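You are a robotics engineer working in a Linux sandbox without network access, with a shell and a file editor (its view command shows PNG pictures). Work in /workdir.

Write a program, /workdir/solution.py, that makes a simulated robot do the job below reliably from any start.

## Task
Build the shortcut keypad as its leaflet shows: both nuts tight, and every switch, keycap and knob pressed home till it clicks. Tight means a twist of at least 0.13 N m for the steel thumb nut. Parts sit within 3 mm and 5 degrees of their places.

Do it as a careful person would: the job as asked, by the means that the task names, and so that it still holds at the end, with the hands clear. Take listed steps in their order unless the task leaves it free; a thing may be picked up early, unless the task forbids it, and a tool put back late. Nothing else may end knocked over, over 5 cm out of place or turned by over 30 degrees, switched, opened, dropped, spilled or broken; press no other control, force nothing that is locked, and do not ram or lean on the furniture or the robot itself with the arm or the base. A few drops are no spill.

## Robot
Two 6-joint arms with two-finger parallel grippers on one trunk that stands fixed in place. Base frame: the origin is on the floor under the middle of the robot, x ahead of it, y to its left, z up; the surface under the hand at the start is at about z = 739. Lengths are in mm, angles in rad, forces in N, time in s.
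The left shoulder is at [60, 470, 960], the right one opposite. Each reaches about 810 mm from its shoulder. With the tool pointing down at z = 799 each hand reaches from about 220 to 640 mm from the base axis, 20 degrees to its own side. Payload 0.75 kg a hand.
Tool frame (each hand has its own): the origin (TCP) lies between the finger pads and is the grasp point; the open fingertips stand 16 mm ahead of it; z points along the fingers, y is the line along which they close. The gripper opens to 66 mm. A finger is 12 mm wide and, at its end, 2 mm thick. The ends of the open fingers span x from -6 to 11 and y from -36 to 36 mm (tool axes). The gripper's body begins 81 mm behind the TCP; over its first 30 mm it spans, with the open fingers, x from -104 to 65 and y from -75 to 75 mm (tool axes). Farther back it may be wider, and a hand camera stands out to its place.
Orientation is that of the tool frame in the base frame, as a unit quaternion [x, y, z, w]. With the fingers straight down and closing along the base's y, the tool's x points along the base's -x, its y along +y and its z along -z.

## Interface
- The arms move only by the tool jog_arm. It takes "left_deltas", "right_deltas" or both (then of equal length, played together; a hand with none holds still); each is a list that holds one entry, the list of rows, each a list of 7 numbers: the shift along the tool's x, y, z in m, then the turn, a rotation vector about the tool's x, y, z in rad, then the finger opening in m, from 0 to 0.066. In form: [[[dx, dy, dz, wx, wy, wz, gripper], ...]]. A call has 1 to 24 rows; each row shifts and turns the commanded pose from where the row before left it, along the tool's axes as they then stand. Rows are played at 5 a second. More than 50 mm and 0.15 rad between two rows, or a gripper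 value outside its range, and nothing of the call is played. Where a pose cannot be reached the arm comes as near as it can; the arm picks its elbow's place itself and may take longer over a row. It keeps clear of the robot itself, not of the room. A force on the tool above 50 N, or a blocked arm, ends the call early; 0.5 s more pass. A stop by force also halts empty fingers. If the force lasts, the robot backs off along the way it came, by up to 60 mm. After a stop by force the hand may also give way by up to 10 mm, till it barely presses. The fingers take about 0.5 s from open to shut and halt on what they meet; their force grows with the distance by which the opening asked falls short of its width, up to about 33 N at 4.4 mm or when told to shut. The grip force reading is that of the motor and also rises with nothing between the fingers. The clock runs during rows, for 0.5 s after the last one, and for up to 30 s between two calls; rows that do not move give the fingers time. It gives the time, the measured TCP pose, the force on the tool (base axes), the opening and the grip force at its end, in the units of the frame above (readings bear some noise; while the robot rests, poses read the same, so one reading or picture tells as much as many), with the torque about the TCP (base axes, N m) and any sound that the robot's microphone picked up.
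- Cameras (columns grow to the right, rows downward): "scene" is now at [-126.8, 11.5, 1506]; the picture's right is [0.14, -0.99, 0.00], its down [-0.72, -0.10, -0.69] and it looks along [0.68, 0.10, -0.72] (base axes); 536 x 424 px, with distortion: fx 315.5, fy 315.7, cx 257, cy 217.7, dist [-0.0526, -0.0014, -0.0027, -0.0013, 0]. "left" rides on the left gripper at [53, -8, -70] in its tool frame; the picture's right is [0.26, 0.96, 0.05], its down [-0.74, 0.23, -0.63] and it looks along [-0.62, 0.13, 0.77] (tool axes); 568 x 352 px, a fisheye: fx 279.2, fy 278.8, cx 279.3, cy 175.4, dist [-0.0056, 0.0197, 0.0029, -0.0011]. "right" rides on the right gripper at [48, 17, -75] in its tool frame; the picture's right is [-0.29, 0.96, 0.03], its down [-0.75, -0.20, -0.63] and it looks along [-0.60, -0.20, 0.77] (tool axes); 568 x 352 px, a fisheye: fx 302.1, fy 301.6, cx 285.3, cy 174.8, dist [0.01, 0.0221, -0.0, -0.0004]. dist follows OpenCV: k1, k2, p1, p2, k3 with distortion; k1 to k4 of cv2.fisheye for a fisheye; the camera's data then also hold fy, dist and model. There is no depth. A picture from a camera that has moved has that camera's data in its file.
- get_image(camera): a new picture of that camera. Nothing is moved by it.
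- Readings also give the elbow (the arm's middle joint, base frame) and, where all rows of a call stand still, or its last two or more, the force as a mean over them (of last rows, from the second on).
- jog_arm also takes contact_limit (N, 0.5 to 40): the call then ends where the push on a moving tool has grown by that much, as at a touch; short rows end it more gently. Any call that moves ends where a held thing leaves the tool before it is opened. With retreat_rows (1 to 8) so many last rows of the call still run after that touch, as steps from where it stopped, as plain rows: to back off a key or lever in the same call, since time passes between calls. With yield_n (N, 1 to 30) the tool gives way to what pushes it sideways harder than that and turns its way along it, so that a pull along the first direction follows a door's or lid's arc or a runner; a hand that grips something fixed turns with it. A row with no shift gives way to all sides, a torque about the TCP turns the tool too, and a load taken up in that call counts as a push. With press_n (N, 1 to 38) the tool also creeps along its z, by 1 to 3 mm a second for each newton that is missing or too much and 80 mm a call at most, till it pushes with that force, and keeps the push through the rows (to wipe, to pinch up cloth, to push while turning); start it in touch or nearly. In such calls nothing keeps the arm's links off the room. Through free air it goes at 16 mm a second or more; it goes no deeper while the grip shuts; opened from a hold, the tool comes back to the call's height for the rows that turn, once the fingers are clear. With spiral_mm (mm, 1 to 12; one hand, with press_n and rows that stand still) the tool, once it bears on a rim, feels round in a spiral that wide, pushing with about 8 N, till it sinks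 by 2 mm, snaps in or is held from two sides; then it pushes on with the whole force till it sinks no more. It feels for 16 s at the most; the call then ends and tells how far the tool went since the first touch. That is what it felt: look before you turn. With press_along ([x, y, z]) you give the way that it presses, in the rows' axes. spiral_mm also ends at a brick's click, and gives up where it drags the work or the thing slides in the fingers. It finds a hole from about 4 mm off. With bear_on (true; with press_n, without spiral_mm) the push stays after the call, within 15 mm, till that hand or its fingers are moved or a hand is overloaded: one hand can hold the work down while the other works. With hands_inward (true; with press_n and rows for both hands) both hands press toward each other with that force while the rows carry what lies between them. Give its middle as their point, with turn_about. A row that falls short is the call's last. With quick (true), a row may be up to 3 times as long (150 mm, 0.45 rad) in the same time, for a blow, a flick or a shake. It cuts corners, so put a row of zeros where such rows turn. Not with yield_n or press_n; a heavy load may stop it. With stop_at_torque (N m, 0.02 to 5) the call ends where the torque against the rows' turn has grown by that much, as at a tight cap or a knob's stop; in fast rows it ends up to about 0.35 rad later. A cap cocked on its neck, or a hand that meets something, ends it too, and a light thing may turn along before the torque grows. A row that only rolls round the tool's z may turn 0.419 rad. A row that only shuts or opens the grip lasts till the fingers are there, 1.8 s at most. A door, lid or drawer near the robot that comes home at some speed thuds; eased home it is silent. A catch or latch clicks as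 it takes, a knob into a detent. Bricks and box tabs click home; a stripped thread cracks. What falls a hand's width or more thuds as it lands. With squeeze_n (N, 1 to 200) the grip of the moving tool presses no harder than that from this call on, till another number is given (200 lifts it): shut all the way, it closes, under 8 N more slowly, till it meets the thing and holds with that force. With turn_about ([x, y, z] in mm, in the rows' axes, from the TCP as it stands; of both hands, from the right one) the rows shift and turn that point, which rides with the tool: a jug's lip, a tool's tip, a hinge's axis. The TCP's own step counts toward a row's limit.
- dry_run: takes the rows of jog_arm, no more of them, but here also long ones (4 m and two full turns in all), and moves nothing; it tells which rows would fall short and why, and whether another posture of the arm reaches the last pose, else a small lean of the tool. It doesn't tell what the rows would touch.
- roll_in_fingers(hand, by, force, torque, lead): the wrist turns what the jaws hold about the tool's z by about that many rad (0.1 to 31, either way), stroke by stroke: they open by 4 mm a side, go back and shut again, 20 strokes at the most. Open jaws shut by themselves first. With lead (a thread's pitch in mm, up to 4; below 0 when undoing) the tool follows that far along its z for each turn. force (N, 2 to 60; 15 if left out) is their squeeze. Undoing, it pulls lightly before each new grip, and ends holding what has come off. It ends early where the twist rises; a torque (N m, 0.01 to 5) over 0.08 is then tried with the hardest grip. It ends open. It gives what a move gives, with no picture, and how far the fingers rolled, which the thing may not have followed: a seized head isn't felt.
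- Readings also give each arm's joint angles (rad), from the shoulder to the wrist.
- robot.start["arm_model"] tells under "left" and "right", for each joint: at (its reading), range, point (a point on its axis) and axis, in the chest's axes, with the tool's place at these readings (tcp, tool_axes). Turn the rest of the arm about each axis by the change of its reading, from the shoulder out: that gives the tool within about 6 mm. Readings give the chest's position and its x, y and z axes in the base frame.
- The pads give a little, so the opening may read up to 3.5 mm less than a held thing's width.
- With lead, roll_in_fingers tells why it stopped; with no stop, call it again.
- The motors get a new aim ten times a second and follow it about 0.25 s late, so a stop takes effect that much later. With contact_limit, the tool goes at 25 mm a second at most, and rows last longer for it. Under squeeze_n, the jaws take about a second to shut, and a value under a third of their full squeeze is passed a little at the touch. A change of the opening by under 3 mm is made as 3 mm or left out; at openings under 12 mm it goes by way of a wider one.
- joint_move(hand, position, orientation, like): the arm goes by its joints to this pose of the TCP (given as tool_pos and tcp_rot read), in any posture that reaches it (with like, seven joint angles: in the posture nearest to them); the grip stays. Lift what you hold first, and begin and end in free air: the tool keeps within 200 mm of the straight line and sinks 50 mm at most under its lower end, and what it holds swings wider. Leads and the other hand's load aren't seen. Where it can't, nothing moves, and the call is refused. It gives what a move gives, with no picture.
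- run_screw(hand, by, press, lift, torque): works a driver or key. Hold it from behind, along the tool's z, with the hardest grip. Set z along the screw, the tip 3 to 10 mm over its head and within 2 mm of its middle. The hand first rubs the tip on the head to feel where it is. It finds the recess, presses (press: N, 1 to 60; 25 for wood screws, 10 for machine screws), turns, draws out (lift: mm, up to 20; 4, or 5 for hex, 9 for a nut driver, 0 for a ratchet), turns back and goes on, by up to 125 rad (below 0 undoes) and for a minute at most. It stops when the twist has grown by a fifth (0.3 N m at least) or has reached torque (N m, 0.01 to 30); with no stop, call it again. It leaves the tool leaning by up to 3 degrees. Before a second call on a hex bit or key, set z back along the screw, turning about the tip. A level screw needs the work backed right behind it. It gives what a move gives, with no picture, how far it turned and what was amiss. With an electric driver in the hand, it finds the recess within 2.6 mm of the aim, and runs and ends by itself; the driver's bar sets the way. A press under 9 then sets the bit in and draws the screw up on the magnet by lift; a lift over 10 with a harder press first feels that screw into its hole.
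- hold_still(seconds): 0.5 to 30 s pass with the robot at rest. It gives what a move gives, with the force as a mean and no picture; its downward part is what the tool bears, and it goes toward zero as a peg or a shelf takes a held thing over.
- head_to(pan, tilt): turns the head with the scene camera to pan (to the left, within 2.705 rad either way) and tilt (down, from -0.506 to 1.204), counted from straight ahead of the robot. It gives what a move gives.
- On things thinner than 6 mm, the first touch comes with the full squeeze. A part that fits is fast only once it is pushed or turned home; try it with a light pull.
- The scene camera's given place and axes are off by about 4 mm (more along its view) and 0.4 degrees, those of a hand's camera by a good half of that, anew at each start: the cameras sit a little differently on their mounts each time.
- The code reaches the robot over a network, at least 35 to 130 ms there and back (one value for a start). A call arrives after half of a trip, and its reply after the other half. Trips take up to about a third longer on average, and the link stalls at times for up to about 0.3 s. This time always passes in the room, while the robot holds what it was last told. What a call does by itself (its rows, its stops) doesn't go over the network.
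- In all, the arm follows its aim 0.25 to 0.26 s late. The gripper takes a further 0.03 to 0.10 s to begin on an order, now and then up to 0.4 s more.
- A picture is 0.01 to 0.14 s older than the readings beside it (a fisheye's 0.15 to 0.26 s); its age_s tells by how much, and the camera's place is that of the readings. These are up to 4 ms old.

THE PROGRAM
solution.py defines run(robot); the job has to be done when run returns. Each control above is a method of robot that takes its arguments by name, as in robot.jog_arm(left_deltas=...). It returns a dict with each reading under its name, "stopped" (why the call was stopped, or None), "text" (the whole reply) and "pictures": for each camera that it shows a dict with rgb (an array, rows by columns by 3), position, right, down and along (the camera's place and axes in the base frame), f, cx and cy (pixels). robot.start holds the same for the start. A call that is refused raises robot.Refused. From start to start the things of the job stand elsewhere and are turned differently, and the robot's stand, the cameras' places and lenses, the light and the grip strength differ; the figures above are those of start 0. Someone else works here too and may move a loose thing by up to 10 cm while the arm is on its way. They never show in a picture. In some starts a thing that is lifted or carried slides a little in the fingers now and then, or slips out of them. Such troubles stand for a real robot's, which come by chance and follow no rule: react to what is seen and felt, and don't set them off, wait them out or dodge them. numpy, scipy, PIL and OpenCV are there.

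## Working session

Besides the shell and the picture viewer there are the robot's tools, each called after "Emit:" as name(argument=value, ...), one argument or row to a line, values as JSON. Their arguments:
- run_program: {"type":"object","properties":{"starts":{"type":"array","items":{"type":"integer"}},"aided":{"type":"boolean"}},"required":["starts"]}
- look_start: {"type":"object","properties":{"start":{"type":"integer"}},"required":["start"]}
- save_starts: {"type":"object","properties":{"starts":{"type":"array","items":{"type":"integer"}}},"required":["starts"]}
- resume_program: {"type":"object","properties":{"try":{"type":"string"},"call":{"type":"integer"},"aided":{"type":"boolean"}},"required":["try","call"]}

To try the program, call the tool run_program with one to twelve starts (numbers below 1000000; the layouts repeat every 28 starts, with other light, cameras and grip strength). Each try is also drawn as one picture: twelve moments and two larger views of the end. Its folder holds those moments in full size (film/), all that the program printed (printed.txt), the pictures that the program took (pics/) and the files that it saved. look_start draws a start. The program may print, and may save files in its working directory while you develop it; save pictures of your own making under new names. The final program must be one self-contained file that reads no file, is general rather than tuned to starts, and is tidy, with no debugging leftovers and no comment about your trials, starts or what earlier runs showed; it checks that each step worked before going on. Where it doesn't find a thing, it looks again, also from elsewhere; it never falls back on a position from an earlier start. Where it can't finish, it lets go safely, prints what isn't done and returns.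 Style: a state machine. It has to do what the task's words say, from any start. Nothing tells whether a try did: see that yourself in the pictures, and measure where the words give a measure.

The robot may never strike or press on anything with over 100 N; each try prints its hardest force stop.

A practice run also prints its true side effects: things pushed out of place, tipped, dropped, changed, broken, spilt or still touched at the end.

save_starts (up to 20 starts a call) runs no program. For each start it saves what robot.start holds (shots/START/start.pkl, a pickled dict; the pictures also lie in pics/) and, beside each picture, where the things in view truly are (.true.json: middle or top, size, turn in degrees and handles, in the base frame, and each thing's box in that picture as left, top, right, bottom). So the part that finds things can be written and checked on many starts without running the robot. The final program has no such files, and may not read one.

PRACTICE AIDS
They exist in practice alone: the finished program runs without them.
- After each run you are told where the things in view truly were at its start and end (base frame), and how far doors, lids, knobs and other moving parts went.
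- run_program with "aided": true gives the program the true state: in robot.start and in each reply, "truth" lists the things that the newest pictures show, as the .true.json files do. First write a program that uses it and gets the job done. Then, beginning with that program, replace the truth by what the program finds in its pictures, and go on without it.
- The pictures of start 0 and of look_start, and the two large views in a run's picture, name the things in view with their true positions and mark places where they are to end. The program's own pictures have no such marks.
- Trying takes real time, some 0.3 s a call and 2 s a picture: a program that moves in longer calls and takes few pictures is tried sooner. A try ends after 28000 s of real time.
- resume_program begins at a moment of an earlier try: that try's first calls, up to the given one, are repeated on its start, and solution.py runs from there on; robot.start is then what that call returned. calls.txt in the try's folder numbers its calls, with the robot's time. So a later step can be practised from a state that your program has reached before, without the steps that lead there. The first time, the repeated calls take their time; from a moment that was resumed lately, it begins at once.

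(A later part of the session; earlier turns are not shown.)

```bash
cd /workdir && sed -n 1,290p src/h_job.py
```

```text
# ---------------------------------------------------------------- planning

LEANS = np.arange(-0.7, 0.85, 0.1)
TIGHT = 0.13       # N m


def grasps(lie, scale, leans=LEANS):
    """The tool's poses in a part's frame with which it can be taken as it lies, each with its lean."""
    return [(resized(hold, scale) @ placed(hand(0.0, lean), PINCH, 4 * abs(np.sin(lean)) * UP), lean)
            for hold in lie.holds for lean in leans]


def plan_carry(cell, arm, lie, frame, targets, on_keypad):
    """The cheapest way for an arm to bring a part from its frame to one of the targets: cost, arm, source, grasp, target."""
    room, kind, scale = cell.room, lie.kind, cell.estimate.scale
    hull = hand_points(opening_for(kind))
    sources = [turn @ resized(lie.pose, scale) for turn in turned(frame, lie.symmetry)]
    best = (np.inf, arm, None, None, None)

    def cost(tool, on_bench):
        strain = arm.chain.strain(tool) + 0.5 * np.arccos(np.clip(-tool[2, 2], -1, 1)) ** 2
        if strain == np.inf:
            return strain
        if on_bench:
            return strain + room.hindrance(tool, hull) + cell.blocked_near(tool)
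        if kind is NUT:
            strain += 0.1 * abs(arm.chain.unfold(tool)[2] - 2.2)
        return strain + (room.intrusion(apply(tool, hull)) / 8) ** 2

    for grasp, lean in grasps(lie, scale, [0.0] if kind is NUT and on_keypad else LEANS):
        taking, source = cheapest((cost(source @ grasp, True), source) for source in sources)
        taking += (0.8 * abs(lean) if on_keypad else 0.0) + norm(grasp[:2, 3]) / 400
        if taking < best[0]:
            putting, target = cheapest((cost(target @ grasp, not on_keypad) + extra, target) for extra, target in targets)
            best = cheapest([best, (taking + putting, arm, source, grasp, target)])
    return best


def opening_for(kind):
    return min(kind.width + 13, WIDE)


def plan_pull(cell, arm, pegs, floor, goal):
    """The cheapest way for an arm to hold the keypad by one of these pegs on its way: cost, arm, the tool's pose on the keypad."""
    keypad, hull, options = cell.keypad, hand_points(22), []
    for peg, yaw, lean in itertools.product(pegs, spaced(0.6, 0.2), np.arange(0.1, 0.86, 0.05)):
        bearing = heading(keypad.at(*peg)[:3, 3] - arm.chain.shoulder) - yaw_of(keypad.pose)
        hold = placed(hand(bearing + yaw, lean), PINCH + [2, 0, 0], np.r_[peg, floor + 0.5 + 3 * np.sin(lean)] * keypad.scale)
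        options.append((lean + sum(arm.chain.strain(tool) + cell.room.intrusion(apply(tool, hull)) / 10
                                   for tool in (keypad.pose @ hold, goal @ hold)), arm, hold))
    return cheapest(options)


def plan_keypad(cell, parts):
    """The best place for the keypad that it can be slid to, the area that it sweeps, and the parts in its way."""
    room, frame = cell.room, cell.keypad.pose
    blocked = room.cluttered.copy()
    for board in cell.boards.values():
        room.paint(blocked, cell.outline(board.pose, 12), 1)
    room.paint(blocked, cell.outline(frame, 7), 0)
    askew, options = wrap(np.pi / 2 - yaw_of(frame), np.pi), []
    for x, y, turn in itertools.product(range(-140, 50, 10), range(-160, 170, 10), (0, askew)):
        goal = level(frame[:3, 3] + [x, y, 0], yaw_of(frame) + turn)
        studs = apply(goal, np.c_[STUDS, [0, 0]] * cell.estimate.scale)
        cost = room.intrusion(studs + 150 * UP, 110) / 10 + max(0.0, 380 - goal[0, 3]) / 50
        for arm, stud in zip(cell.arms, sorted(studs, key=lambda stud: -stud[1])):
            to_stud, to_middle = norm((np.array([stud, goal[:3, 3]]) - arm.chain.shoulder)[:, :2]) - arm.chain.reach
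            cost += max(0.0, to_stud + 45) / 40 + max(0.0, to_stud + 22) / 5 + max(0.0, to_middle) / 120
        swept, in_way = np.vstack([cell.outline(frame, 4), cell.outline(goal, 26)]), []
        if x or y or turn:
            hull = cv2.convexHull(swept[:, :2].astype(np.float32))
            in_way = [part for part in parts if cv2.pointPolygonTest(hull, part.position[:2].tolist(), True) > -8]
            cost += 0.3 + np.hypot(x, y) / 1000 + 0.1 * abs(turn) + 0.2 * len(in_way)
        options.append((cost, goal, swept, in_way))
    best = (np.inf,)
    for cost, goal, swept, in_way in sorted(options, key=lambda option: option[0]):
        if cost < best[0]:
            path = room.paint(0 * blocked, np.vstack([cell.outline(frame, 0), cell.outline(goal, 6)]), 1)
            best = cheapest([best, (cost + cv2.sumElems(path * blocked)[0] / 60, goal, swept, in_way)])
    return best[1:]


# ---------------------------------------------------------------- the job

class State(enum.Enum):
    LOOK_ROUND = enum.auto()
    SURVEY = enum.auto()
    CHOOSE = enum.auto()
    MAKE_ROOM = enum.auto()
    SLIDE = enum.auto()
    FIND = enum.auto()
    PLAN = enum.auto()
    PICK = enum.auto()
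    SET_DOWN = enum.auto()
    CARRY = enum.auto()
    THREAD = enum.auto()
    SEAT = enum.auto()
    START_THREAD = enum.auto()
    TIGHTEN = enum.auto()
    PRESS = enum.auto()
    PUSH_HOME = enum.auto()
    CHECK = enum.auto()
    TICK_OFF = enum.auto()
    RECOVER = enum.auto()
    FINISH = enum.auto()


class Step:
    """One part that has to go to one place."""

    def __init__(self, kind, number):
        self.kind, self.number, self.place = kind, number, kind.places[number]
        self.setbacks, self.placed, self.fast = 0, False, kind in BOARDS

    def __str__(self):
        return self.kind.name + (f" {self.number + 1}" if len(self.kind.places) > 1 else "")


class Job:
    """The state machine. Each state is the method of its name, which gives the next state."""

    PATIENCE = 8

    def __init__(self, robot):
        self.cell = Cell(robot)
        self.keypad, self.room = self.cell.keypad, self.cell.room
        self.steps = [Step(kind, number) for kind in BOARDS + SMALL_PARTS for number in range(len(kind.places))]
        self.step = self.steps[0]       # the step whose part is being handled
        self.fitted = []                # the small parts' steps that are done
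        self.state = State.LOOK_ROUND
        self.arm = self.thing = self.sighting = self.grasp = self.source = self.target = None
        self.goal = self.kept_free = self.placed_for = None
        self.direct = False

    def run(self):
        while self.state:
            try:
                self.state = getattr(self, self.state.name.lower())()
            except (Trouble, self.cell.robot.Refused, ValueError, cv2.error) as trouble:
                print(f"{self.step}: {trouble}")
                self.step.setbacks += 1
                self.state = self.state and (State.RECOVER if self.step.setbacks < self.PATIENCE + 3 else State.FINISH)

    def loose_parts(self):
        """Which sighting is the part of which step."""
        steps, sightings = [step for step in self.steps if step.kind in SMALL_PARTS], self.cell.sightings
        costs = [[self.unlike(sighting, step) + norm(sighting.position - self.keypad.at(*step.place)[:3, 3]) / 5000
                  for sighting in sightings] + [1.15] * len(steps) for step in steps]
        return {steps[i]: sightings[j] for i, j in zip(*linear_sum_assignment(costs)) if j < len(sightings)}

    def unlike(self, sighting, step):
        """How unlikely it is that this is the loose part for that step."""
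        fitted = [self.keypad.at(*done.place)[:3, 3] for done in self.fitted if done.kind in (step.kind, sighting.best.lie.kind)]
        return sighting.unlike(step) + 9 * any(map(sighting.is_at, fitted)) + 0.2 * sum(map(sighting.is_at, self.cell.misses))

    def seat_pose(self, height):
        """The tool's pose with which the held part is over its place, at this height."""
        return self.keypad.at(*self.step.place, height) @ self.target @ inverse(self.thing.frame)

    def height_of(self, point):
        return apply(inverse(self.keypad.pose), point)[2] / self.keypad.scale

    def holding(self):
        return self.arm.opening == 0 and -5 < self.arm.gap - self.step.kind.width * self.keypad.scale < 2.5

    def let_go(self, rise=35.0):
        self.arm.grip(self.arm.gap + 7)
        self.thing.relocate(self.thing.pose, [1, 1, 1, 0.02, 0.02, 0.01])
        self.arm.move(raised(self.arm.tool, rise), step=10, free=False)

    def note_obstacles(self):
        cell, keypad = self.cell, self.keypad
        tops = [circle(8, KNOB.rim, *at) for at in SHAFTS] + [circle(5, NUT.rim, *at) for at in STUDS]
        tops += [square(step.kind.width, step.kind.home + step.kind.height, *step.place) for step in self.fitted]
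        self.room.set_known([cell.outline(keypad.pose, 2, 18), cell.outline(keypad.pose, -4, PLATE_TOP - 1)]
                            + [apply(keypad.pose, top * keypad.scale) for top in tops]
                            + [cell.outline(board.pose, -2, 8) for board in cell.boards.values() if board is not self.thing]
                            + [circle(25, 15) + part.position for part in self.loose_parts().values() if part is not self.sighting])

    def look_round(self):
        self.cell.look_from_above()
        return State.SURVEY

    def survey(self):
        cell = self.cell
        cell.survey(self.step.kind in SMALL_PARTS)
        self.room.discount([cell.outline(thing.pose, 9) for thing in (self.keypad, *cell.boards.values())]
                           + [circle(36, 0) + part.position for part in self.loose_parts().values()])
        return State.CHOOSE

    def choose(self):
        if not self.steps or self.step.setbacks >= self.PATIENCE and self.step in self.steps:
            return State.FINISH
        self.step, self.kept_free = self.steps[0], None
        return State.MAKE_ROOM if self.step.kind in (CIRCUIT_BOARD, NUT) and self.placed_for is not self.step.kind else State.FIND

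    def make_room(self):
        """The keypad has to stand where both arms reach it; parts in its way are put aside first."""
        frame, parts = self.keypad.pose, self.loose_parts()
        self.goal, swept, in_way = plan_keypad(self.cell, parts.values())
        near = max(norm((frame[:3, 3] - arm.chain.shoulder)[:2]) for arm in self.cell.arms) < 660
        if norm(self.goal - frame).max() < 0.02 or near and self.step.kind in BOARDS:
            self.placed_for = self.step.kind
            return State.FIND
        if not in_way:
            return State.SLIDE
        self.step, self.kept_free = next(step for step in parts if parts[step] in in_way), swept
        return State.FIND

    def slide(self):
        """The hands slide the keypad over the bench by its studs; if they can't reach both, one takes a post in its middle."""
        cell, keypad, bare = self.cell, self.keypad, CIRCUIT_BOARD in self.cell.boards
        pulls = [plan_pull(cell, arm, [stud], CIRCUIT_BOARD.home if bare else PLATE_TOP, self.goal)
                 for arm, stud in zip(cell.arms, sorted(STUDS, key=lambda stud: -keypad.at(*stud)[1, 3]))]
        if any(cost > 8 for cost, _, _ in pulls):
            pegs, floor = (POSTS[:4], BASE_TOP) if bare else (SHAFTS, PLATE_TOP + 4)
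            pulls = [cheapest(plan_pull(cell, arm, pegs, floor, self.goal) for arm in cell.arms)]
        if pulls[0][0] == np.inf:
            raise Trouble("no hand gets at the keypad")
        arms, holds = list(zip(*pulls))[1:]
        cell.park(arms[0].partner)
        for arm, hold in zip(arms, holds):
            cell.go(arm, raised(keypad.pose @ hold, 25), opening=22)
            cell.look_at_work(arm)
            arm.move(keypad.pose @ hold, step=8, free=False)
            arm.settle(keypad.pose @ hold, PINCH, 1.0, 0.8, 4)
            arm.grip(0)
        start, count = keypad.pose, 18
        shift, turn = self.goal[:3, 3] - start[:3, 3], wrap(yaw_of(self.goal) - yaw_of(start))
        path = [level(start[:3, 3] + share * shift, yaw_of(start) + share * turn) for share in np.arange(1, count + 1) / count]
        arms[0].jog(*([row for aim in arm.aims_along(frame @ hold for frame in path)[0] for row in arm.rows_to(aim, 0)]
                      for arm, hold in zip(arms, holds)))
        for arm in arms:
            arm.grip(22)
            arm.move(cell.cruising(arm, arm.tool), step=12, free=False)
        keypad.frame = self.goal
        keypad.loosen(8 * cell.NUDGE)
        cell.locate(keypad)
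        if norm(keypad.pose[:3, 3] - self.goal[:3, 3]) > 15:
            raise Trouble("the keypad did not come along")
        return State.CHOOSE

    def find(self):
        """Looks closely at the part. Colours are told apart best once all parts of the kind have been seen."""
        if self.step.kind in BOARDS:
            self.cell.locate(self.cell.boards[self.step.kind])
            return State.PLAN
        inspected, alike = [], {step for step in self.steps if step.kind is self.step.kind}
        while (sighting := (parts := self.loose_parts()).get(self.step)) and len(inspected) < 6:
            if sighting in inspected:
                doubtful = self.unlike(sighting, self.step) > 0.85 + 0.05 * self.step.setbacks
                if doubtful or alike - set(parts) and self.step.kind in COLOURED and not self.step.setbacks:
                    break
                self.sighting = sighting
                return State.PLAN
            inspected.append(self.cell.inspect(sighting.position))
        self.step.setbacks += 1.5
        return State.SURVEY

    def plan(self):
        """A part goes straight to its place if it can; else it is first set down upright where that is easy."""
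        cell, step, kind = self.cell, self.step, self.step.kind
        if kind in BOARDS:
            self.thing, self.sighting = cell.boards[kind], None
            lie, frame = kind.lies[0], self.thing.pose
        else:
            self.thing = cell.part
            lie, frame = self.sighting.matches[kind].lie, self.sighting.matches[kind].frame
        self.note_obstacles()
        seat, options = self.keypad.at(*step.place, kind.rim), []
        for arm in cell.arms:
            if self.kept_free is None and lie.stands:
                options.append((*plan_carry(cell, arm, lie, frame, [(0.0, at) for at in turned(seat, kind.symmetry)], True), True))
        detour = (0.9 if kind is SWITCH else 0.45) + 0.5 * step.setbacks
        for arm in cell.arms:
            if kind in SMALL_PARTS and min((option[0] for option in options), default=np.inf) > detour:
                spots = self.room.free_spots({arm, cell.nearest_arm(seat[:3, 3])}, self.kept_free)
                targets = [(0.05 * rank + cost, at @ resized(rest, cell.estimate.scale)) for cost, rest in lie.righted()
                           for rank, spot in enumerate(spots) for at in turned(pose(position=spot), ROUND)]
                cost, *way = plan_carry(cell, arm, lie, frame, targets, False)
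                options.append((cost + detour, *way, False))
        cost, self.arm, source, self.grasp, target, self.direct = cheapest(options)
        if cost > 12:
            raise Trouble("no hand gets at it")
        self.target = inverse(seat) @ target if self.direct else target
        if kind in SMALL_PARTS:
            self.thing.shape = kind.shape
            self.thing.relocate(source, [1.5, 1.5, 1.2, 0.003, 0.003, 0.05 * (kind.symmetry != ROUND) + 0.001])
        return State.PICK
```

```bash
cd /workdir && sed -n 290,560p src/h_job.py
```

```text
    def pick(self):
        cell, arm, thing, kind = self.cell, self.arm, self.thing, self.step.kind

        def correct():
            return thing.watch(cell.look(arm), [0.3, 0.3, 0.2, 0, 0, 0], support=0.4, in_view=0.2)

        cell.travel(arm, raised(thing.pose @ self.grasp, 45), opening=opening_for(kind))
        seen = correct()
        arm.move(raised(thing.pose @ self.grasp, 22), step=12)
        if not correct() and not seen:
            cell.misses.append(thing.pose[:3, 3])
            raise Trouble("it is no longer there")
        arm.settle(raised(thing.pose @ self.grasp, 22), aside=2.0, height=4.0, tries=3)
        arm.move(raised(thing.pose @ self.grasp, 0.5), step=8, free=False)
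        correct()
        tool = thing.pose @ self.grasp
        if arm.miss(tool, PINCH)[2] > -8:
            arm.settle(tool, aside=1.2, height=0.9, tries=8, across=0.4 if kind is SWITCH else 1.2)
        if norm(arm.miss(tool, PINCH)[:3]) > 2.8:
            cell.blocked.append(tool)
            raise Trouble("the hand does not get down to it")
        self.source, frame = thing.pose, inverse(arm.tool) @ thing.pose
        arm.grip(0)
        if not self.holding():
            cell.misses.append(thing.pose[:3, 3])
            raise Trouble("the fingers missed it")
        thing.relocate(shifted(frame, [0, -apply(frame, self.grasp[:3, 3])[1], 0]), [0.8, 0.8, 0.8, 0.025, 0.025, 0.025], arm)
        if self.sighting:
            cell.forget(self.sighting.position)
        arm.move(raised(arm.tool, 25), step=10, free=False)
        return State.CARRY if self.direct else State.SET_DOWN

    def set_down(self):
        cell, arm, thing = self.cell, self.arm, self.thing
        cell.travel(arm, raised(self.target @ inverse(thing.frame), 15))
        thing.watch(cell.look(arm), cell.SLIP, support=0.4, in_view=0.15)
        tool, point = self.target @ inverse(thing.frame), thing.frame[:3, 3]
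        arm.move(raised(tool, 3), step=5)
        arm.peck(tool, point, 3)
        arm.settle(raised(arm.tool, 0.8), point, 1.5, 0.5, 3)       # let go under load, it would be flicked over
        position = thing.pose[:3, 3]
        self.let_go()
        if self.step.kind in SMALL_PARTS:
            cell.inspect(position)
        self.step.setbacks += 0.5
        return State.RECOVER if self.target is self.source else State.CHOOSE

    def carry(self):
        cell, arm, kind = self.cell, self.arm, self.step.kind
        across = self.keypad.pose[:3, 1] * (kind in BOARDS)      # a board would hide the keypad
        aside = -40 * across * np.sign(across @ arm.chain.to_wrist(self.seat_pose(kind.rim)))
        cell.travel(arm, shifted(self.seat_pose(kind.rim + 26), 1.3 * aside))
        cell.look_at_work(arm, self.thing)
        arm.move(shifted(self.seat_pose(kind.rim + (18 if kind in BOARDS else 9)), aside), step=12)
        cell.look_at_work(arm, self.thing)
        if not self.holding():
            raise Trouble("it has slipped")
        return State.THREAD if kind in BOARDS else State.SEAT

    def thread(self):
        """Brings a board's holes onto the studs, the one that the camera sees first."""
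        cell, arm, board, keypad, kind = self.cell, self.arm, self.thing, self.keypad, self.step.kind
        near, far = sorted(STUDS, key=lambda stud: apply(board.frame, np.r_[stud, 0])[0])
        hole = np.r_[near, 0] * keypad.scale

        def over(height):
            dip = pose(rot([0, 0.022 * np.sign(near[0]), 0]))
            return keypad.at(*near, height) @ dip @ pose(position=-hole) @ inverse(board.frame)

        def height(stud):
            return self.height_of(board.at(*stud)[:3, 3])

        arm.move(over(kind.rim + 16), step=12)
        arm.settle(over(kind.rim + 16), apply(board.frame, hole), 1.5, 4.0, 3)
        arm.move(over(kind.rim + 5), step=6)
        arm.settle(over(kind.rim + 5), apply(board.frame, hole), 0.7, 3.0, 4)
        for attempt in range(6):
            cell.look_at_work(arm, board, False)
            way = (-1) ** attempt
            if height(near) > kind.rim - 1.8:
                arm.feel_about(over(kind.rim), apply(board.frame, hole), 3 + 0.3 * attempt, 0.014, 0.012 * way)
            elif height(far) > kind.rim - 2.5:
                arm.feel_about(raised(arm.tool, kind.rim - height(far)), PINCH, 2, 0.004, 0, 0.035 * way)
            else:
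                break
        else:
            raise Trouble("it does not go onto the studs")
        keypad.frame = level(np.r_[board.pose[:2, 3], keypad.frame[2, 3]], yaw_of(board.pose))
        arm.move(self.seat_pose(kind.home), step=2, free=False)
        self.step.placed = True
        self.let_go(60)
        keypad.loosen(4 * cell.NUDGE)
        return State.CHECK

    def seat(self):
        """Touches down beside the seat, then feels for it until the part sinks deeper than there."""
        cell, arm, kind = self.cell, self.arm, self.step.kind
        point, lift, bias = self.thing.frame[:3, 3], 5 if kind is SWITCH else 3, np.zeros(3)
        arm.clicked = False
        arm.peck(shifted(self.seat_pose(kind.rim), 3.2 * self.keypad.pose[:3, 1]), point, lift)
        on_rim = arm.joints

        def sunk():
            return arm.miss(arm.true_forward(on_rim)[0], point)[2]

        for attempt in range(10):
            cell.look_at_work(arm, self.thing)
            sight = arm.tool[:3, :3] @ (point - arm.mount[:3, 3])       # the touch tells what the camera can't
            target = self.seat_pose(kind.rim)
            target = shifted(target, sight * (sunk() - arm.miss(target, point)[2]) / sight[2])
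            if arm.clicked or sunk() > 1.1 and norm(arm.miss(target, point)[:2]) < 2:
                self.step.placed = True
                return State.START_THREAD if kind is NUT else State.PRESS
            if sunk() < 0:
                on_rim = arm.joints
            arm.peck(shifted(target, bias), point, 3)
            bias[:2] = np.clip(bias[:2] + 0.6 * arm.miss(target, point)[:2], -3, 3)
            if sunk() < 1.8:
                arm.feel_about(target, point, 3, 0.010, 0.008 * (-1) ** attempt)
        raise Trouble("it does not sink into its seat")

    def press_till_click(self, point, most):
        arm, force = self.arm, 2
        while not arm.clicked and force < most and arm.force < 43 + 2 * self.step.setbacks:
            force += 6 if force < 26 else 4
            arm.press(point, force - 2, force)
        arm.press(point, *np.geomspace(force, 1, 4)[1:])

    def press(self):
        self.press_till_click(self.thing.frame[:3, 3], 26)
        self.let_go()
        return State.CHECK

    def fingertips_over(self, arm, spot, leans):
        """Brings the shut fingertips just over a spot of the keypad, and gives the pose in which they touch it."""
        hull, position = hand_points(0), self.keypad.at(*spot)[:3, 3]
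        bearing = heading(position - arm.chain.shoulder)
        tools = [(lean, placed(hand(bearing + yaw, lean), PINCH, position)) for yaw in spaced(0.8, 0.4) for lean in leans]
        turn = cheapest((arm.chain.strain(tool) + 0.8 * lean + self.room.intrusion(apply(tool, hull)), tool[:3, :3])
                        for lean, tool in tools)[1]
        self.cell.go(arm, raised(placed(turn, PINCH, position), 12), opening=0)
        self.cell.look_at_work(arm)
        tool = placed(turn, PINCH, self.keypad.at(*spot)[:3, 3] + 4 * abs(turn[2, 0]) * UP)
        arm.move(raised(tool, 3), step=6)
        arm.settle(raised(tool, 3), aside=0.8, height=1.5)
        arm.peck(tool, PINCH, 3)

    def push_home(self):
        """Pushes the part down with the shut fingertips; a switch is rocked first, so that its peg finds the board's hole."""
        arm, kind = self.arm, self.step.kind
        self.cell.park(arm.partner)
        self.fingertips_over(arm, (*self.step.place, self.height_of(self.thing.pose[:3, 3]) + kind.height), np.arange(0, 0.8, 0.1))
        if kind is SWITCH:
            arm.feel_about(arm.tool, PINCH, 4, 0.008, 0.008)
        self.press_till_click(PINCH, 42)
        arm.move(raised(arm.tool, 35), step=10, free=False)
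        if not arm.clicked:
            raise Trouble("it did not click")
        return State.TICK_OFF

    def start_thread(self):
        self.arm.roll(self.arm.roll_left)
        self.let_go()
        return State.CHECK

    def tighten(self):
        """Runs the nut down stroke by stroke, while the other hand keeps the keypad from turning along."""
        cell, keypad, place = self.cell, self.keypad, self.step.place
        arm = self.arm = cell.nearest_arm(keypad.at(*place)[:3, 3])
        point, height = np.array([1.0, 0.0, PINCH[2]]), self.height_of(self.thing.pose[:3, 3])
        turn = hand(heading(keypad.at(*place)[:3, 3] - arm.chain.shoulder) + ROLL)
        rolled, firm = 0.0, 0

        def hold():
            return placed(turn, point, keypad.at(*place, max(height - 0.08 * rolled, NUT.home) + 2.2)[:3, 3])

        cell.park(arm)
        self.fingertips_over(arm.partner, (-0.72 * place[0], 6, PLATE_TOP), np.arange(0.4, 0.8, 0.1))
        arm.partner.press(PINCH, 6, 12)
        cell.go(arm, raised(hold(), 18), opening=26)
        cell.look_at_work(arm)
        arm.move(hold(), step=8)
        while firm < 4 and rolled < 55:
            stride = 0.2 if firm else 0.4 if arm.twist > 0.1 or height < NUT.home + 1.5 else 0.8
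            if arm.opening == 0 and arm.roll_left < stride - 0.2:
                arm.grip(26)
                arm.roll(arm.roll_left - 2 * ROLL)
            if arm.opening:
                arm.settle(hold(), point, 1.0, 1.0, 4)
                arm.grip(0)
            if not self.holding():
                raise Trouble("the fingers have come off it")
            arm.roll(stride)
            rolled += stride
            firm += sum(arm.twist > twist for twist in (TIGHT + 0.04, TIGHT + 0.11))
            self.step.fast = firm >= 3
        arm.grip(26)
        for each in (arm, arm.partner):
            each.move(cell.cruising(each, each.tool), step=10, free=False)
        if not self.step.fast:
            raise Trouble("it does not get tight")
        return State.CHECK

    def check(self):
        """A part that has clicked is home; for the others two looks tell whether they sit at their place."""
        cell, keypad, thing, step, kind = self.cell, self.keypad, self.thing, self.step, self.step.kind
        if self.arm.clicked and kind in (SWITCH, KEYCAP, KNOB):
            return State.TICK_OFF
        highest = kind.home if step.fast else kind.rim - 1.5
        bare, place = keypad.shape, np.r_[step.place, np.clip(self.height_of(thing.pose[:3, 3]), kind.home, highest)]
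        views = [cell.view_of(keypad.at(*place)[:3, 3], 190 if kind in BOARDS else 150, turn, 0.1, arm=self.arm)
                 for turn in (-0.6, 0.6)]
        keypad.shape, thing.shape = union(bare, kind.shape.at(*place)), kind.shape.behind(bare.at(*-place))
        seen = [keypad.watch(view, cell.NUDGE, support=0.4, in_view=0.1) for view in views]
        thing.relocate(keypad.at(*place), [1.0, 1.0, 2.5, 0.03, 0.03, 0.03])
        seen += [thing.track(view, 0.4) for view in views]
        keypad.shape, thing.shape = bare, kind.shape
        corners = thing.scale * kind.shape.points
        misses = apply(inverse(keypad.at(*place)) @ thing.pose, corners) - corners
        if sum(seen) < 3 or norm(misses / [2.5, 2.5, 5]).max() > 1:
            step.placed, step.fast = False, kind in BOARDS
            raise Trouble("it does not sit at its place")
        return State.TICK_OFF if step.fast else State.TIGHTEN if kind is NUT else State.PUSH_HOME

    def tick_off(self):
        step, kind = self.step, self.step.kind
        self.keypad.shape = union(self.keypad.shape, kind.shape.at(*step.place, kind.home))
        self.steps.remove(step)
        if not self.cell.boards.pop(kind, None):
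            self.fitted.append(step)
        return State.SURVEY if kind is PLATE else State.CHOOSE

    def recover(self):
        """Frees the hands and makes sure of the keypad; a part that is still held goes back to where it lay."""
        cell, held = self.cell, self.thing and self.thing.holder and self.holding() and not self.step.placed
        for arm in cell.arms:
            if not (held and arm is self.arm):
                arm.grip(max(arm.opening, arm.gap + 7))
            arm.move(cell.cruising(arm, arm.tool), step=10, free=False)
        if held:
            self.target = self.source if self.direct else self.target
            return State.SET_DOWN
        if self.thing and self.thing.holder:
            self.thing.relocate(self.thing.pose, [10, 10, 10, 0.05, 0.05, 0.1])
        if len(cell.palettes) < 2:
            return State.LOOK_ROUND
        cell.locate(self.keypad)
        self.placed_for = None
        return State.CHECK if self.step.placed and self.step in self.steps else State.CHOOSE

    def finish(self):
        if self.steps:
            print("Not done:", ", ".join(map(str, self.steps)))
        self.state = None
        for arm in self.cell.arms:
            arm.grip(max(arm.opening, arm.gap + 7))
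            self.cell.park(arm)


def run(robot):
    Job(robot).run()
```

```bash
cd /workdir && cat src/d_parts.py src/f_things.py src/f_world.py
```

```text
# ---------------------------------------------------------------- the kit, at its nominal size

STUDS = np.array([[x, 12.0] for x in (-100, 100)])
SHAFTS = np.array([[x, 16.0] for x in (-36, 36)])
KEYS = np.array([[x, -16.0] for x in range(-72, 73, 24)])
POSTS = np.array([[x, y] for x in (-12.0, 12.0, -84.0, 84.0) for y in (-25, 25)])
FEET, BASE_TOP, PLATE_TOP = 0.9, 14.0, 24.6


def base_shape():
    rounding = ((3.5, 0), (1.3, 0.65), (0, 1.75), (0, 12.25), (1.3, 13.35), (3.5, 14))
    return union(solid(*(oblong(235.6 - inset, 67.6 - inset, z) for inset, z in rounding), step=4),
                 mark(oblong(235.6, 67.6, 12.25), 6), mark(oblong(200, 5.2, 34, y=7), 8).moved(pose(rot([np.pi / 2, 0, 0]))),
                 *(union(cylinder(12, 14, 18, *at, step=5), cylinder(3.4, 18, 29.7, *at, 9, 6)) for at in STUDS),
                 *(cylinder(5.9, 14, 18, *at, 9, 5) for at in POSTS))


def circuit_board_shape():
    encoder = union(solid(square(10.8, 1.6), square(10.8, 6.2), step=4), cylinder(8.8, 6.2, 9.3, corners=9, step=4),
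                    cylinder(4.8, 9.3, 20.9, corners=9, step=3))
    return union(solid(oblong(224, 58.1, 0.4), oblong(224, 58.1, 1.6), step=4), *(encoder.at(*at, 0) for at in SHAFTS),
                 *(mark(circle(3.7, 1.6, *at, 8), 3) for at in (*KEYS, *STUDS)))


def plate_holes():
    return union(*(mark(square(13.8, 5, *at), 3.5) for at in KEYS), *(mark(square(12.8, 5, *at), 3.5) for at in SHAFTS))


def plate_shape():
    return union(solid(oblong(224, 58.1, 0), oblong(224, 58.1, 5), step=5), plate_holes(),
                 *(mark(circle(3.7, 5, *at, 8), 3) for at in STUDS))


def switch_shape():
    return union(cylinder(3.2, 0, 3.4, corners=8), solid(square(12.6, 3.4), square(13.7, 4.4), square(13.7, 7.8), step=1.6),
                 solid(square(15.65, 7.8), square(11.9, 14.3)), solid(square(5.6, 14.3), square(5.6, 17.6)),
                 mark(circle(2.4, 17.6, corners=8)))


def keycap_shape():
    return union(solid(square(18, 0), square(17.6, 3), square(15.45, 9.7)), solid(square(6, -0.05), square(6, 1)))


def nut_shape():
    return union(cylinder(14.85, 0, 9.9, corners=32), cylinder(3.9, -0.05, 9.95, corners=16))


def knob_shape():
    return union(solid(circle(17.1, 0, corners=32), circle(16.2, 15, corners=32), step=1.5), cylinder(5.5, -0.05, 1))


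class Lie:
    """A way for a part to rest: its pose over the level frame under it, and how it can be held then."""

    def __init__(self, kind, tip):
        self.kind, self.tip, self.stands = kind, tip, tip < 1
        points = kind.shape.points @ rot([0, tip, 0]).T
        low, high = points.min(0), points.max(0)
        self.pose = pose(rot([0, tip, 0]), [-(low[0] + high[0]) / 2, 0, -low[2]]) if tip else pose()
        self.shape = kind.shape.moved(self.pose)
        on_side = 0 < tip < 3
        self.symmetry = 1 if on_side else kind.symmetry
        if self.stands:
            self.holds = kind.holds + [hold @ pose(rot_z(np.pi)) for hold in kind.holds if on_side]
        else:
            self.holds = turned(inverse(self.pose) @ pose(position=0.3 * (high - low) * UP), 1 + on_side)
        yaws = [0] if self.symmetry == ROUND else np.arange(0, 2 * np.pi / self.symmetry - 0.01, np.pi / 16)
        self.yaw_ranges = np.array_split(yaws, 1 + on_side * (1 + 2 * self.stands))

    def righted(self):
        """The poses in which the part can be put down to get it nearer to upright, each with its cost."""
        rest = [lie for lie in self.kind.lies if lie.tip <= max(0, self.tip - 0.7)][-1]
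        tilts = [0] if self.stands or self.kind is SWITCH else spaced(0.4, 0.2)
        return [(2 * abs(tilt), raised(rest.pose @ pose(rot([0, tilt, 0])), 8 * abs(tilt))) for tilt in tilts]


class Kind:
    """A kind of part. Rim and home are its heights over the bench where it first meets its seat, and when it is fitted."""

    def __init__(self, name, shape, width, holds, symmetry, places, rim, home, tips=()):
        self.name, self.shape, self.width, self.holds, self.symmetry = name, shape, width, holds, symmetry
        self.places, self.rim, self.home = places, rim, home
        self.height = shape.points[:, 2].max()
        self.lies = [Lie(self, tip) for tip in (0, *tips)]


def holds(height, places=((0, 0),), turns=1):
    return [hold for at in places for hold in turned(pose(position=[*at, height]), turns)]


ROUND = 12
CIRCUIT_BOARD = Kind("circuit board", circuit_board_shape(), 10.8, holds(2.9, SHAFTS, 4), 1, [(0, 0)], 29.7, 18.0)
PLATE = Kind("switch plate", plate_shape(), 58.1, holds(-0.5, [(0, 0), (-30, 0), (30, 0)], 2), 1, [(0, 0)], 29.7, 19.6)
NUT = Kind("thumb nut", nut_shape(), 15.0, holds(3.0, [(-2.8, 0)]), ROUND, STUDS, 29.7, PLATE_TOP, [1.57])
SWITCH = Kind("switch", switch_shape(), 15.0, holds(9.3), 4, KEYS, 21.2, 17.1, [0.63, 1.38, 1.8])
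KEYCAP = Kind("keycap", keycap_shape(), 18.0, holds(3.0), 4, KEYS, 35.0, 31.1, [1.87, np.pi])
KNOB = Kind("knob", knob_shape(), 16.6, holds(7.0), ROUND, SHAFTS, 38.5, 26.8, [1.6, np.pi])
BOARDS, SMALL_PARTS, COLOURED = (CIRCUIT_BOARD, PLATE), (NUT, SWITCH, KEYCAP, KNOB), (SWITCH, KEYCAP)


def finger_pair(gap, sections):
    """Two mirrored solids over cross sections (z, x from, x to, y from, y to), y counted from the pad."""
    return union(*(solid(*(oblong(x1 - x0, y1 - y0, z, (x0 + x1) / 2, side * (gap + y0 + y1) / 2)
                           for z, x0, x1, y0, y1 in sections), step=1.5) for side in (-1, 1)))


FINGERTIP = ((-14, -11.4, 14.8, 2.7, 14.3), (15.7, -1.1, 8.8, 0, 1.6))
FINGER_SHANK = ((-62, -28, 25, 6, 36), (-14, -11.4, 14.8, 2.7, 14.3))
FINGER_ROOT = ((-75, -30, 21, 12, 42), (-46, -20, 21, 12, 40), (-34, -15, 18, 12, 33))


def hand_points(opening):
    """Points on the outside of a hand, in the tool's frame."""
    fingers = [finger_pair(opening, sections).points[::every] for sections, every in ((FINGERTIP, 2), (FINGER_SHANK, 8))]
    body = [oblong(56, 150, -68), oblong(56, 150, -100), oblong(14, 58, -66, 59), oblong(14, 58, -95, 59),
            oblong(24, 44, -100, -92), oblong(24, 44, -140, -92), square(70, -235), oblong(56, 50, -68)]
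    return np.vstack(fingers + body)


LEAFLET_SLOPE = 1.07
LEAFLET_HEIGHT = 0.71                  # as the next two, in widths of the leaflet
DRAWING_PLACE, DRAWING_SCALE = np.array([0.3167, 0.105, 0.0]), 0.001247


def leaflet_shape(width):
    """The sheet and its darker pictures, about the middle of its lower edge."""
    slanted = np.array([[-0.146, 0.005, 0], [0.126, -0.054, 0], [0.146, -0.003, 0], [-0.119, 0.054, 0]])
    outlines = (oblong(1, LEAFLET_HEIGHT, 0, y=LEAFLET_HEIGHT / 2), slanted + [-0.321, 0.515, 0],
                slanted * [1, 1.12, 1] + [-0.002, 0.117, 0], slanted * [0.94, 0.82, 1] + [-0.002, 0.543, 0],
                oblong(235.6, 67.6, 0) * DRAWING_SCALE + DRAWING_PLACE)
    return union(*(mark(outline * width, 8) for outline in outlines))


def drawing_shape():
    """The leaflet's drawing of the keypad from above."""
    return union(mark(oblong(235.6, 67.6, 0), 5), *(mark(square(16.5, 0, *at), 5) for at in KEYS),
                 *(mark(circle(17, 0, *at), 5) for at in SHAFTS))


# ---------------------------------------------------------------- things

class Thing:
    """A rigid thing whose pose is estimated: in the base frame or, while a hand holds it, in that tool's frame."""

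    MODEL_ERROR = np.array([0.08, 0.08, 0.2, 0.002, 0.002, 0.001])

    def __init__(self, shape, frame, estimate, doubt, holder=None, of_kit=True):
        self.shape, self.frame, self.estimate, self.holder, self.of_kit = shape, frame, estimate, holder, of_kit
        self.block = estimate.add(self, doubt)
        self.lead = 0.0

    def correct(self, change):
        self.frame = self.frame @ small_pose(change)

    @property
    def pose(self):
        return self.holder.tool @ self.frame if self.holder else self.frame

    @property
    def scale(self):
        return self.estimate.scale if self.of_kit else 1.0

    def at(self, x, y, z=0.0):
        """The pose of a point of the shape."""
        return self.pose @ pose(position=np.array([x, y, z]) * self.scale)

    def relocate(self, frame, doubt, holder=None):
        self.frame, self.holder = frame, holder
        self.estimate.loosen(self.block, doubt, 0.0)

    def loosen(self, doubt):
        self.estimate.loosen(self.block, doubt)

    def in_camera(self, view):
        """The pose in the camera's frame, in the units of the shape."""
        return resized(inverse(view.arm.mount if self.holder else view.camera) @ self.frame, 1 / self.scale)

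    def sensitivity(self, view):
        """How that pose changes with the estimate."""
        arm, estimate, seen = view.arm, self.estimate, self.in_camera(view)
        turn, place = seen[:3, :3].T, seen[:3, 3]
        by_camera = -np.block([[turn / self.scale, turn @ np.cross(place, np.eye(3))], [np.zeros((3, 3)), turn]])
        jacobian = np.zeros((6, len(estimate.covariance)))
        jacobian[:, self.block] = np.diag([1 / self.scale] * 3 + [1] * 3)
        jacobian[:3, estimate.block[0]] = -turn @ place * self.of_kit
        jacobian[:, arm.block[arm.MOUNT]] = by_camera
        if not self.holder:
            tool, motion = arm.true_forward(view.joints)
            camera = tool @ arm.mount
            motion[:3] += np.cross(motion[3:].T, camera[:3, 3] - tool[:3, 3]).T
            by_joints = by_camera @ np.kron(np.eye(2), camera[:3, :3].T) @ motion
            jacobian[:, arm.block[:18]] = np.hstack([by_joints, by_joints * arm.levers(view.joints), by_joints])
        return jacobian

    def fit(self, view):
        """Looks for the thing as far round its expected place as the doubt about it goes."""
        expected = self.in_camera(view)
        prior, eye = self.estimate.spread(self.sensitivity(view)) + np.diag(self.MODEL_ERROR ** 2), inverse(expected)[:3, 3]
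        doubt, distance, extent = np.sqrt(np.diag(prior)), norm(eye), norm(self.shape.points[:, :2]).max()
        prior[:3, :3] += np.outer(eye, eye) * (0.5 * distance / view.lens["f"] / extent) ** 2      # blur alters a thing's size
        cell, starts = max(distance / view.lens["f"], extent / 140), [expected]
        if view.shows(view.pixels(apply(expected, self.shape.points))[None]).mean() > min(0.2, norm(doubt[:3]) / 50):
            yaws = spaced(min(3 * doubt[5], 0.8), 2.5 * cell / extent)
            sizes = 1 + spaced(min(2 * doubt[2] / distance, 0.15), 4 * cell / extent)
            starts.append(search(view, self.shape, expected, min(2 + 3 * norm(doubt[:3]), 130), cell, yaws, sizes)[1])
        reaches = (9, 6, 4, 3, 2, 2) if doubt[3:5].max() > 0.015 else (4, 3, 2, 2)
        fit = max((Fit(view, self.shape, start, expected, prior, reaches) for start in starts), key=lambda fit: fit.support)
        fit.prior, fit.surprise = prior, np.sqrt(fit.change @ np.linalg.solve(prior, fit.change))
        return fit

    def accept(self, view, fit):
        self.estimate.update(self.sensitivity(view), lambda: pose_vector(inverse(self.in_camera(view)) @ fit.pose),
                             fit.prior, fit.covariance)

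    def track(self, view, support=0.45, in_view=0.25):
        """Takes the picture in if it shows the thing plainly, about where it is expected."""
        fit = self.fit(view)
        seen = fit.support > support and fit.in_view > in_view and fit.surprise < 6
        if seen:
            self.accept(view, fit)
        return seen

    def watch(self, view, doubt, **limits):
        """Tracks a thing that may have shifted by about this doubt or, failing that, by several times more."""
        for factor in (1, 7):
            self.loosen(factor * np.asarray(doubt))
            if self.track(view, **limits):
                return True
        return False

    def turn_round(self):
        self.frame, self.lead = self.frame @ pose(rot_z(np.pi)), -self.lead
        self.estimate.loosen(self.block[[0, 1, 3, 4]], 0.0, -1.0)

    def face_likelier_way(self, view):
        """Adds up, picture by picture, by how much the thing matches better than it would after a half turn."""
        for _ in range(2):
            fit = self.fit(view)
            self.lead += fit.support * fit.in_view
            self.turn_round()
        if self.lead < 0:
            self.turn_round()


# ---------------------------------------------------------------- colours and loose parts

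class Palette:
    """The keys' colours on the leaflet, from left to right, as one camera sees them."""

    def __init__(self, view, drawing):
        def patch(x, y, half):
            return np.median(view.flatten(drawing @ pose(position=[x, y, 0]), half, 1.3)[0], (0, 1))

        self.paper = patch(0, -48, (70, 4))
        self.keys = np.array([self.tint(patch(*at, (3, 3))) for at in KEYS])

    def tint(self, colour):
        """What each channel lacks to the strongest one, weighted by how little the light changes that."""
        balanced = colour / self.paper
        return (balanced.max() - balanced) / max(balanced.max(), 0.4) * [2.5, 3.5, 1.8]


class Match:
    """How well a kind of part, lying in one way, fits the pictures of a spot."""

    def __init__(self, views, weights, spot, scale, lie, yaws):
        self.lie = lie
        self.frame, self.fits = follow(views, lie.shape, pose(position=spot + UP), scale, 14, yaws, [4, 4, 3.5, 0.003, 0.003, 0.15])
        self.score = np.average([fit.support for fit in self.fits], weights=weights)
        self.score = self.score * (1.2 if lie.kind is SWITCH else 1) - 0.07 * (lie.tip > 0)

    def unexplained(self, views, weights, spot, scale):
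        return np.average([np.log(unexplained(view, self.lie.shape, fit.pose, apply(inverse(view.camera), spot) / scale))
                           for view, fit in zip(views, self.fits)], weights=weights)

    def note_colour(self, views, weights, palettes):
        """Notes how little this looks like the part for each of its kind's places."""
        kind, distances, brightness = self.lie.kind, [], []
        painted = kind.shape.points[kind.shape.points[:, 2] >= 8 * (kind is SWITCH)]
        inner = apply(self.lie.pose, 0.35 * painted.mean(0) + 0.65 * painted)
        for view, fit in zip(views, self.fits):
            colours, palette = view.colours(view.pixels(apply(fit.pose, inner))[None])[0], palettes[view.arm]
            colour = np.median(colours[np.argsort(colours.sum(1))[:len(colours) // 2]], 0)      # highlights are clipped
            tint = palette.tint(colour)
            distances.append(norm(palette.keys - tint) if kind in COLOURED else [0.6 * norm(tint)] * len(kind.places))
            brightness.append(colour.max())
        off_colour = np.average(distances, 0, weights * np.clip(260 - np.array(brightness), 5, 35))
        darkness = np.clip((85 - np.average(brightness, weights=weights)) / 35, 0, 1)
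        self.unlike = 2 * (0.8 - self.score) + off_colour + 0.7 * abs(darkness - (kind is KNOB))


class Sighting:
    """Something that may be a loose part, with its best match of each kind."""

    def __init__(self, views, spot, scale, palettes, any_lie):
        ball = np.vstack([circle(30, 0, corners=6), circle(30, 18, corners=6)]) + spot

        def worth(view):
            camera = view.camera
            clear = view.shows(view.pixels(apply(inverse(camera), ball))[None]).mean()
            return (clear + 0.01) ** 4 * (camera[2, 3] - spot[2]) / norm(camera[:3, 3] - spot) ** 2

        views = sorted(views, key=worth, reverse=True)[:3]
        weights = [worth(view) ** 2 for view in views]
        matches = [Match(views, weights, spot, scale, lie, yaws)
                   for kind in SMALL_PARTS for lie in kind.lies if any_lie or not lie.tip for yaws in lie.yaw_ranges]
        middle = max(matches, key=lambda match: match.score).frame[:3, 3] + 7 * UP
        left = np.array([match.unexplained(views, weights, middle, scale) for match in matches])
        for match, own in zip(matches, left):
            if match.lie.kind is NUT:       # steel mirrors its surroundings
                match.score -= 0.1 * (own - left.min())
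            else:
                match.score -= 0.15 * (own - left.min()) + 0.12 * (own + 2.3)
        self.matches = {match.lie.kind: match for match in sorted(matches, key=lambda match: match.score)}
        for match in self.matches.values():
            match.note_colour(views, weights, palettes)
        self.best = min(self.matches.values(), key=lambda match: match.unlike.min())
        self.position, self.doubt = self.best.frame[:3, 3], self.best.unlike.min()

    def is_at(self, position):
        return norm((self.position - position)[:2]) < 10

    def unlike(self, step):
        """How little this looks like the part that a step needs."""
        return 1.5 * self.matches[step.kind].unlike[step.number] - 0.5 * self.doubt


# ---------------------------------------------------------------- the room

class Room:
    """What the hands must keep clear of: the leaflet, the robot's body and all that lies on the bench."""

    CELL, MIDDLE, HALF = 1.25, np.array([490.0, 0.0]), np.array([260, 440])

    def __init__(self):
        self.bench = self.leaflet = self.leaflet_width = None
        self.cluttered = np.ones(2 * self.HALF[::-1] + 1, np.float32)
        self.clutter_height = self.known_height = 0 * self.cluttered

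    def cells(self, points):
        return np.clip(np.round((points[..., :2] - self.MIDDLE) / self.CELL).astype(np.int32) + self.HALF, 0, 2 * self.HALF)

    def grid(self):
        rows, columns = np.indices(self.cluttered.shape, np.float32)
        return (np.dstack([columns, rows]) - self.HALF) * self.CELL + self.MIDDLE

    def disc(self, diameter):
        return cv2.getStructuringElement(cv2.MORPH_ELLIPSE, (int(diameter / self.CELL) | 1,) * 2)

    def paint(self, layer, points, value):
        return cv2.fillConvexPoly(layer, cv2.convexHull(self.cells(points).astype(np.int32)), value)

    def map(self, views):
        """Notes where the bench is bare wood, and gives the spots where edges run all ways, as they do on a small part."""
        grid, plane = self.grid(), pose(position=[*self.MIDDLE, self.bench + 9])
        middle = (np.abs(grid - self.MIDDLE) < [150, 250]).all(-1)
        weight, bare, busy = 0.002, 0.0, 0.0

        def laid_flat(view):
            camera = view.camera
            image, clear = view.flatten(inverse(camera) @ plane, self.HALF, self.CELL)
            height = camera[2, 3] - self.bench
            nearness = 200 * height / (height ** 2 + ((grid - camera[:2, 3]) ** 2).sum(-1))
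            return image, cv2.erode(clear, np.ones((17, 17))) * nearness ** 5

        for arm in {view.arm for view in views}:
            own = [view for view in views if view.arm is arm]
            wood = np.median(np.vstack([image[middle & (worth > 0.05)][::20] for image, worth in map(laid_flat, own)]), 0)
            for image, worth in map(laid_flat, own):
                xx, yy, xy = gradient_products(image)
                edgy = np.dstack([xx + yy, xx - yy, 2 * xy]) / (xx + yy + 8.0 ** 2)[..., None]
                around = cv2.GaussianBlur(edgy, (0, 0), 6 / self.CELL)
                ratio = np.log((image + 10) / (wood + 10))
                shade = ratio.mean(-1)
                wooden = (norm(ratio - shade[..., None]) < 0.22) & (shade > -0.7)
                bare = bare + worth * (wooden & (cv2.GaussianBlur(edgy[..., 0], (0, 0), 1.5) < 0.45))
                busy, weight = busy + worth * (around[..., 0] - norm(around[..., 1:])), weight + worth
        self.cluttered = np.clip(1.4 - 2 * bare / weight, 0, 1).astype(np.float32)
        busy = cv2.GaussianBlur(busy / weight, (0, 0), 2)
        return grid[(busy == cv2.dilate(busy, np.ones((13, 13)))) & (busy > 0.24)]

    def discount(self, outlines):
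        """Takes known things out of the clutter. Of the rest, what is broad is taken to be tall."""
        for outline in outlines:
            self.paint(self.cluttered, outline, 0)
        self.cluttered = cv2.morphologyEx(self.cluttered, cv2.MORPH_OPEN, self.disc(4))
        broad = cv2.morphologyEx((self.cluttered > 0.5).astype(np.uint8), cv2.MORPH_OPEN, self.disc(40))
        self.clutter_height = 18 + 32 * cv2.dilate(broad, self.disc(16))

    def set_known(self, outlines):
        self.known_height = 0 * self.cluttered
        for outline in sorted(outlines, key=lambda points: points[:, 2].mean()):
            self.paint(self.known_height, outline, outline[:, 2].mean() - self.bench)

    def intrusion(self, points, margin=10.0):
        """How deep the points go into the margins round the leaflet and the robot's body."""
        x, y, z = apply(inverse(self.leaflet), points).T
        leaflet = np.minimum.reduce([self.leaflet_width / 2 - np.abs(x), LEAFLET_HEIGHT * self.leaflet_width - y, -z])
        body = np.minimum(190 - points[:, 0], 848 - points[:, 2])
        return max(0.0, leaflet.max() + margin, body.max() + min(margin, 10))

    def hindrance(self, tool, hull):
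        """The cost of having a hand with this hull at that pose."""
        points = apply(tool, hull)
        cells, height = tuple(self.cells(points).T[::-1]), points[:, 2] - self.bench
        doubtful = (self.cluttered[cells] * np.clip(self.clutter_height[cells] - height, 0, 10)).mean()
        certain = np.clip(self.known_height[cells] - height, 0, self.known_height[cells])
        too_low = (-1.5 - 0.1 * hull[:, 2] - height).max(initial=0)
        return 0.3 * doubtful + 0.1 * norm(certain) + too_low + (self.intrusion(points) / 10) ** 2

    def free_spots(self, arms, kept_free=None, count=3):
        """Spots on bare wood, far from all else, that these arms reach well."""
        free = ((self.cluttered < 0.4) & (self.known_height == 0)).astype(np.uint8)
        if kept_free is not None:
            self.paint(free, kept_free, 0)
        grid, spots = self.grid(), []
        cost = (30 / np.clip(self.CELL * cv2.distanceTransform(free, cv2.DIST_L2, 3), 1, 55)) ** 3
        cost += np.clip(300 - grid[..., 0], 0, None) / 100      # nearer the robot the bench ends
        for arm in arms:
            distance = norm(grid - arm.chain.shoulder[:2])
            cost += np.clip(np.abs(distance - 450) - 110, 0, None) / 150 + np.abs(grid[..., 0] - 390) / 1500
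        for _ in range(count):
            spots.append(np.r_[grid.reshape(-1, 2)[cost.argmin()], self.bench])
            cost[norm(grid - spots[-1][:2]) < 20] = np.inf
        return spots
```

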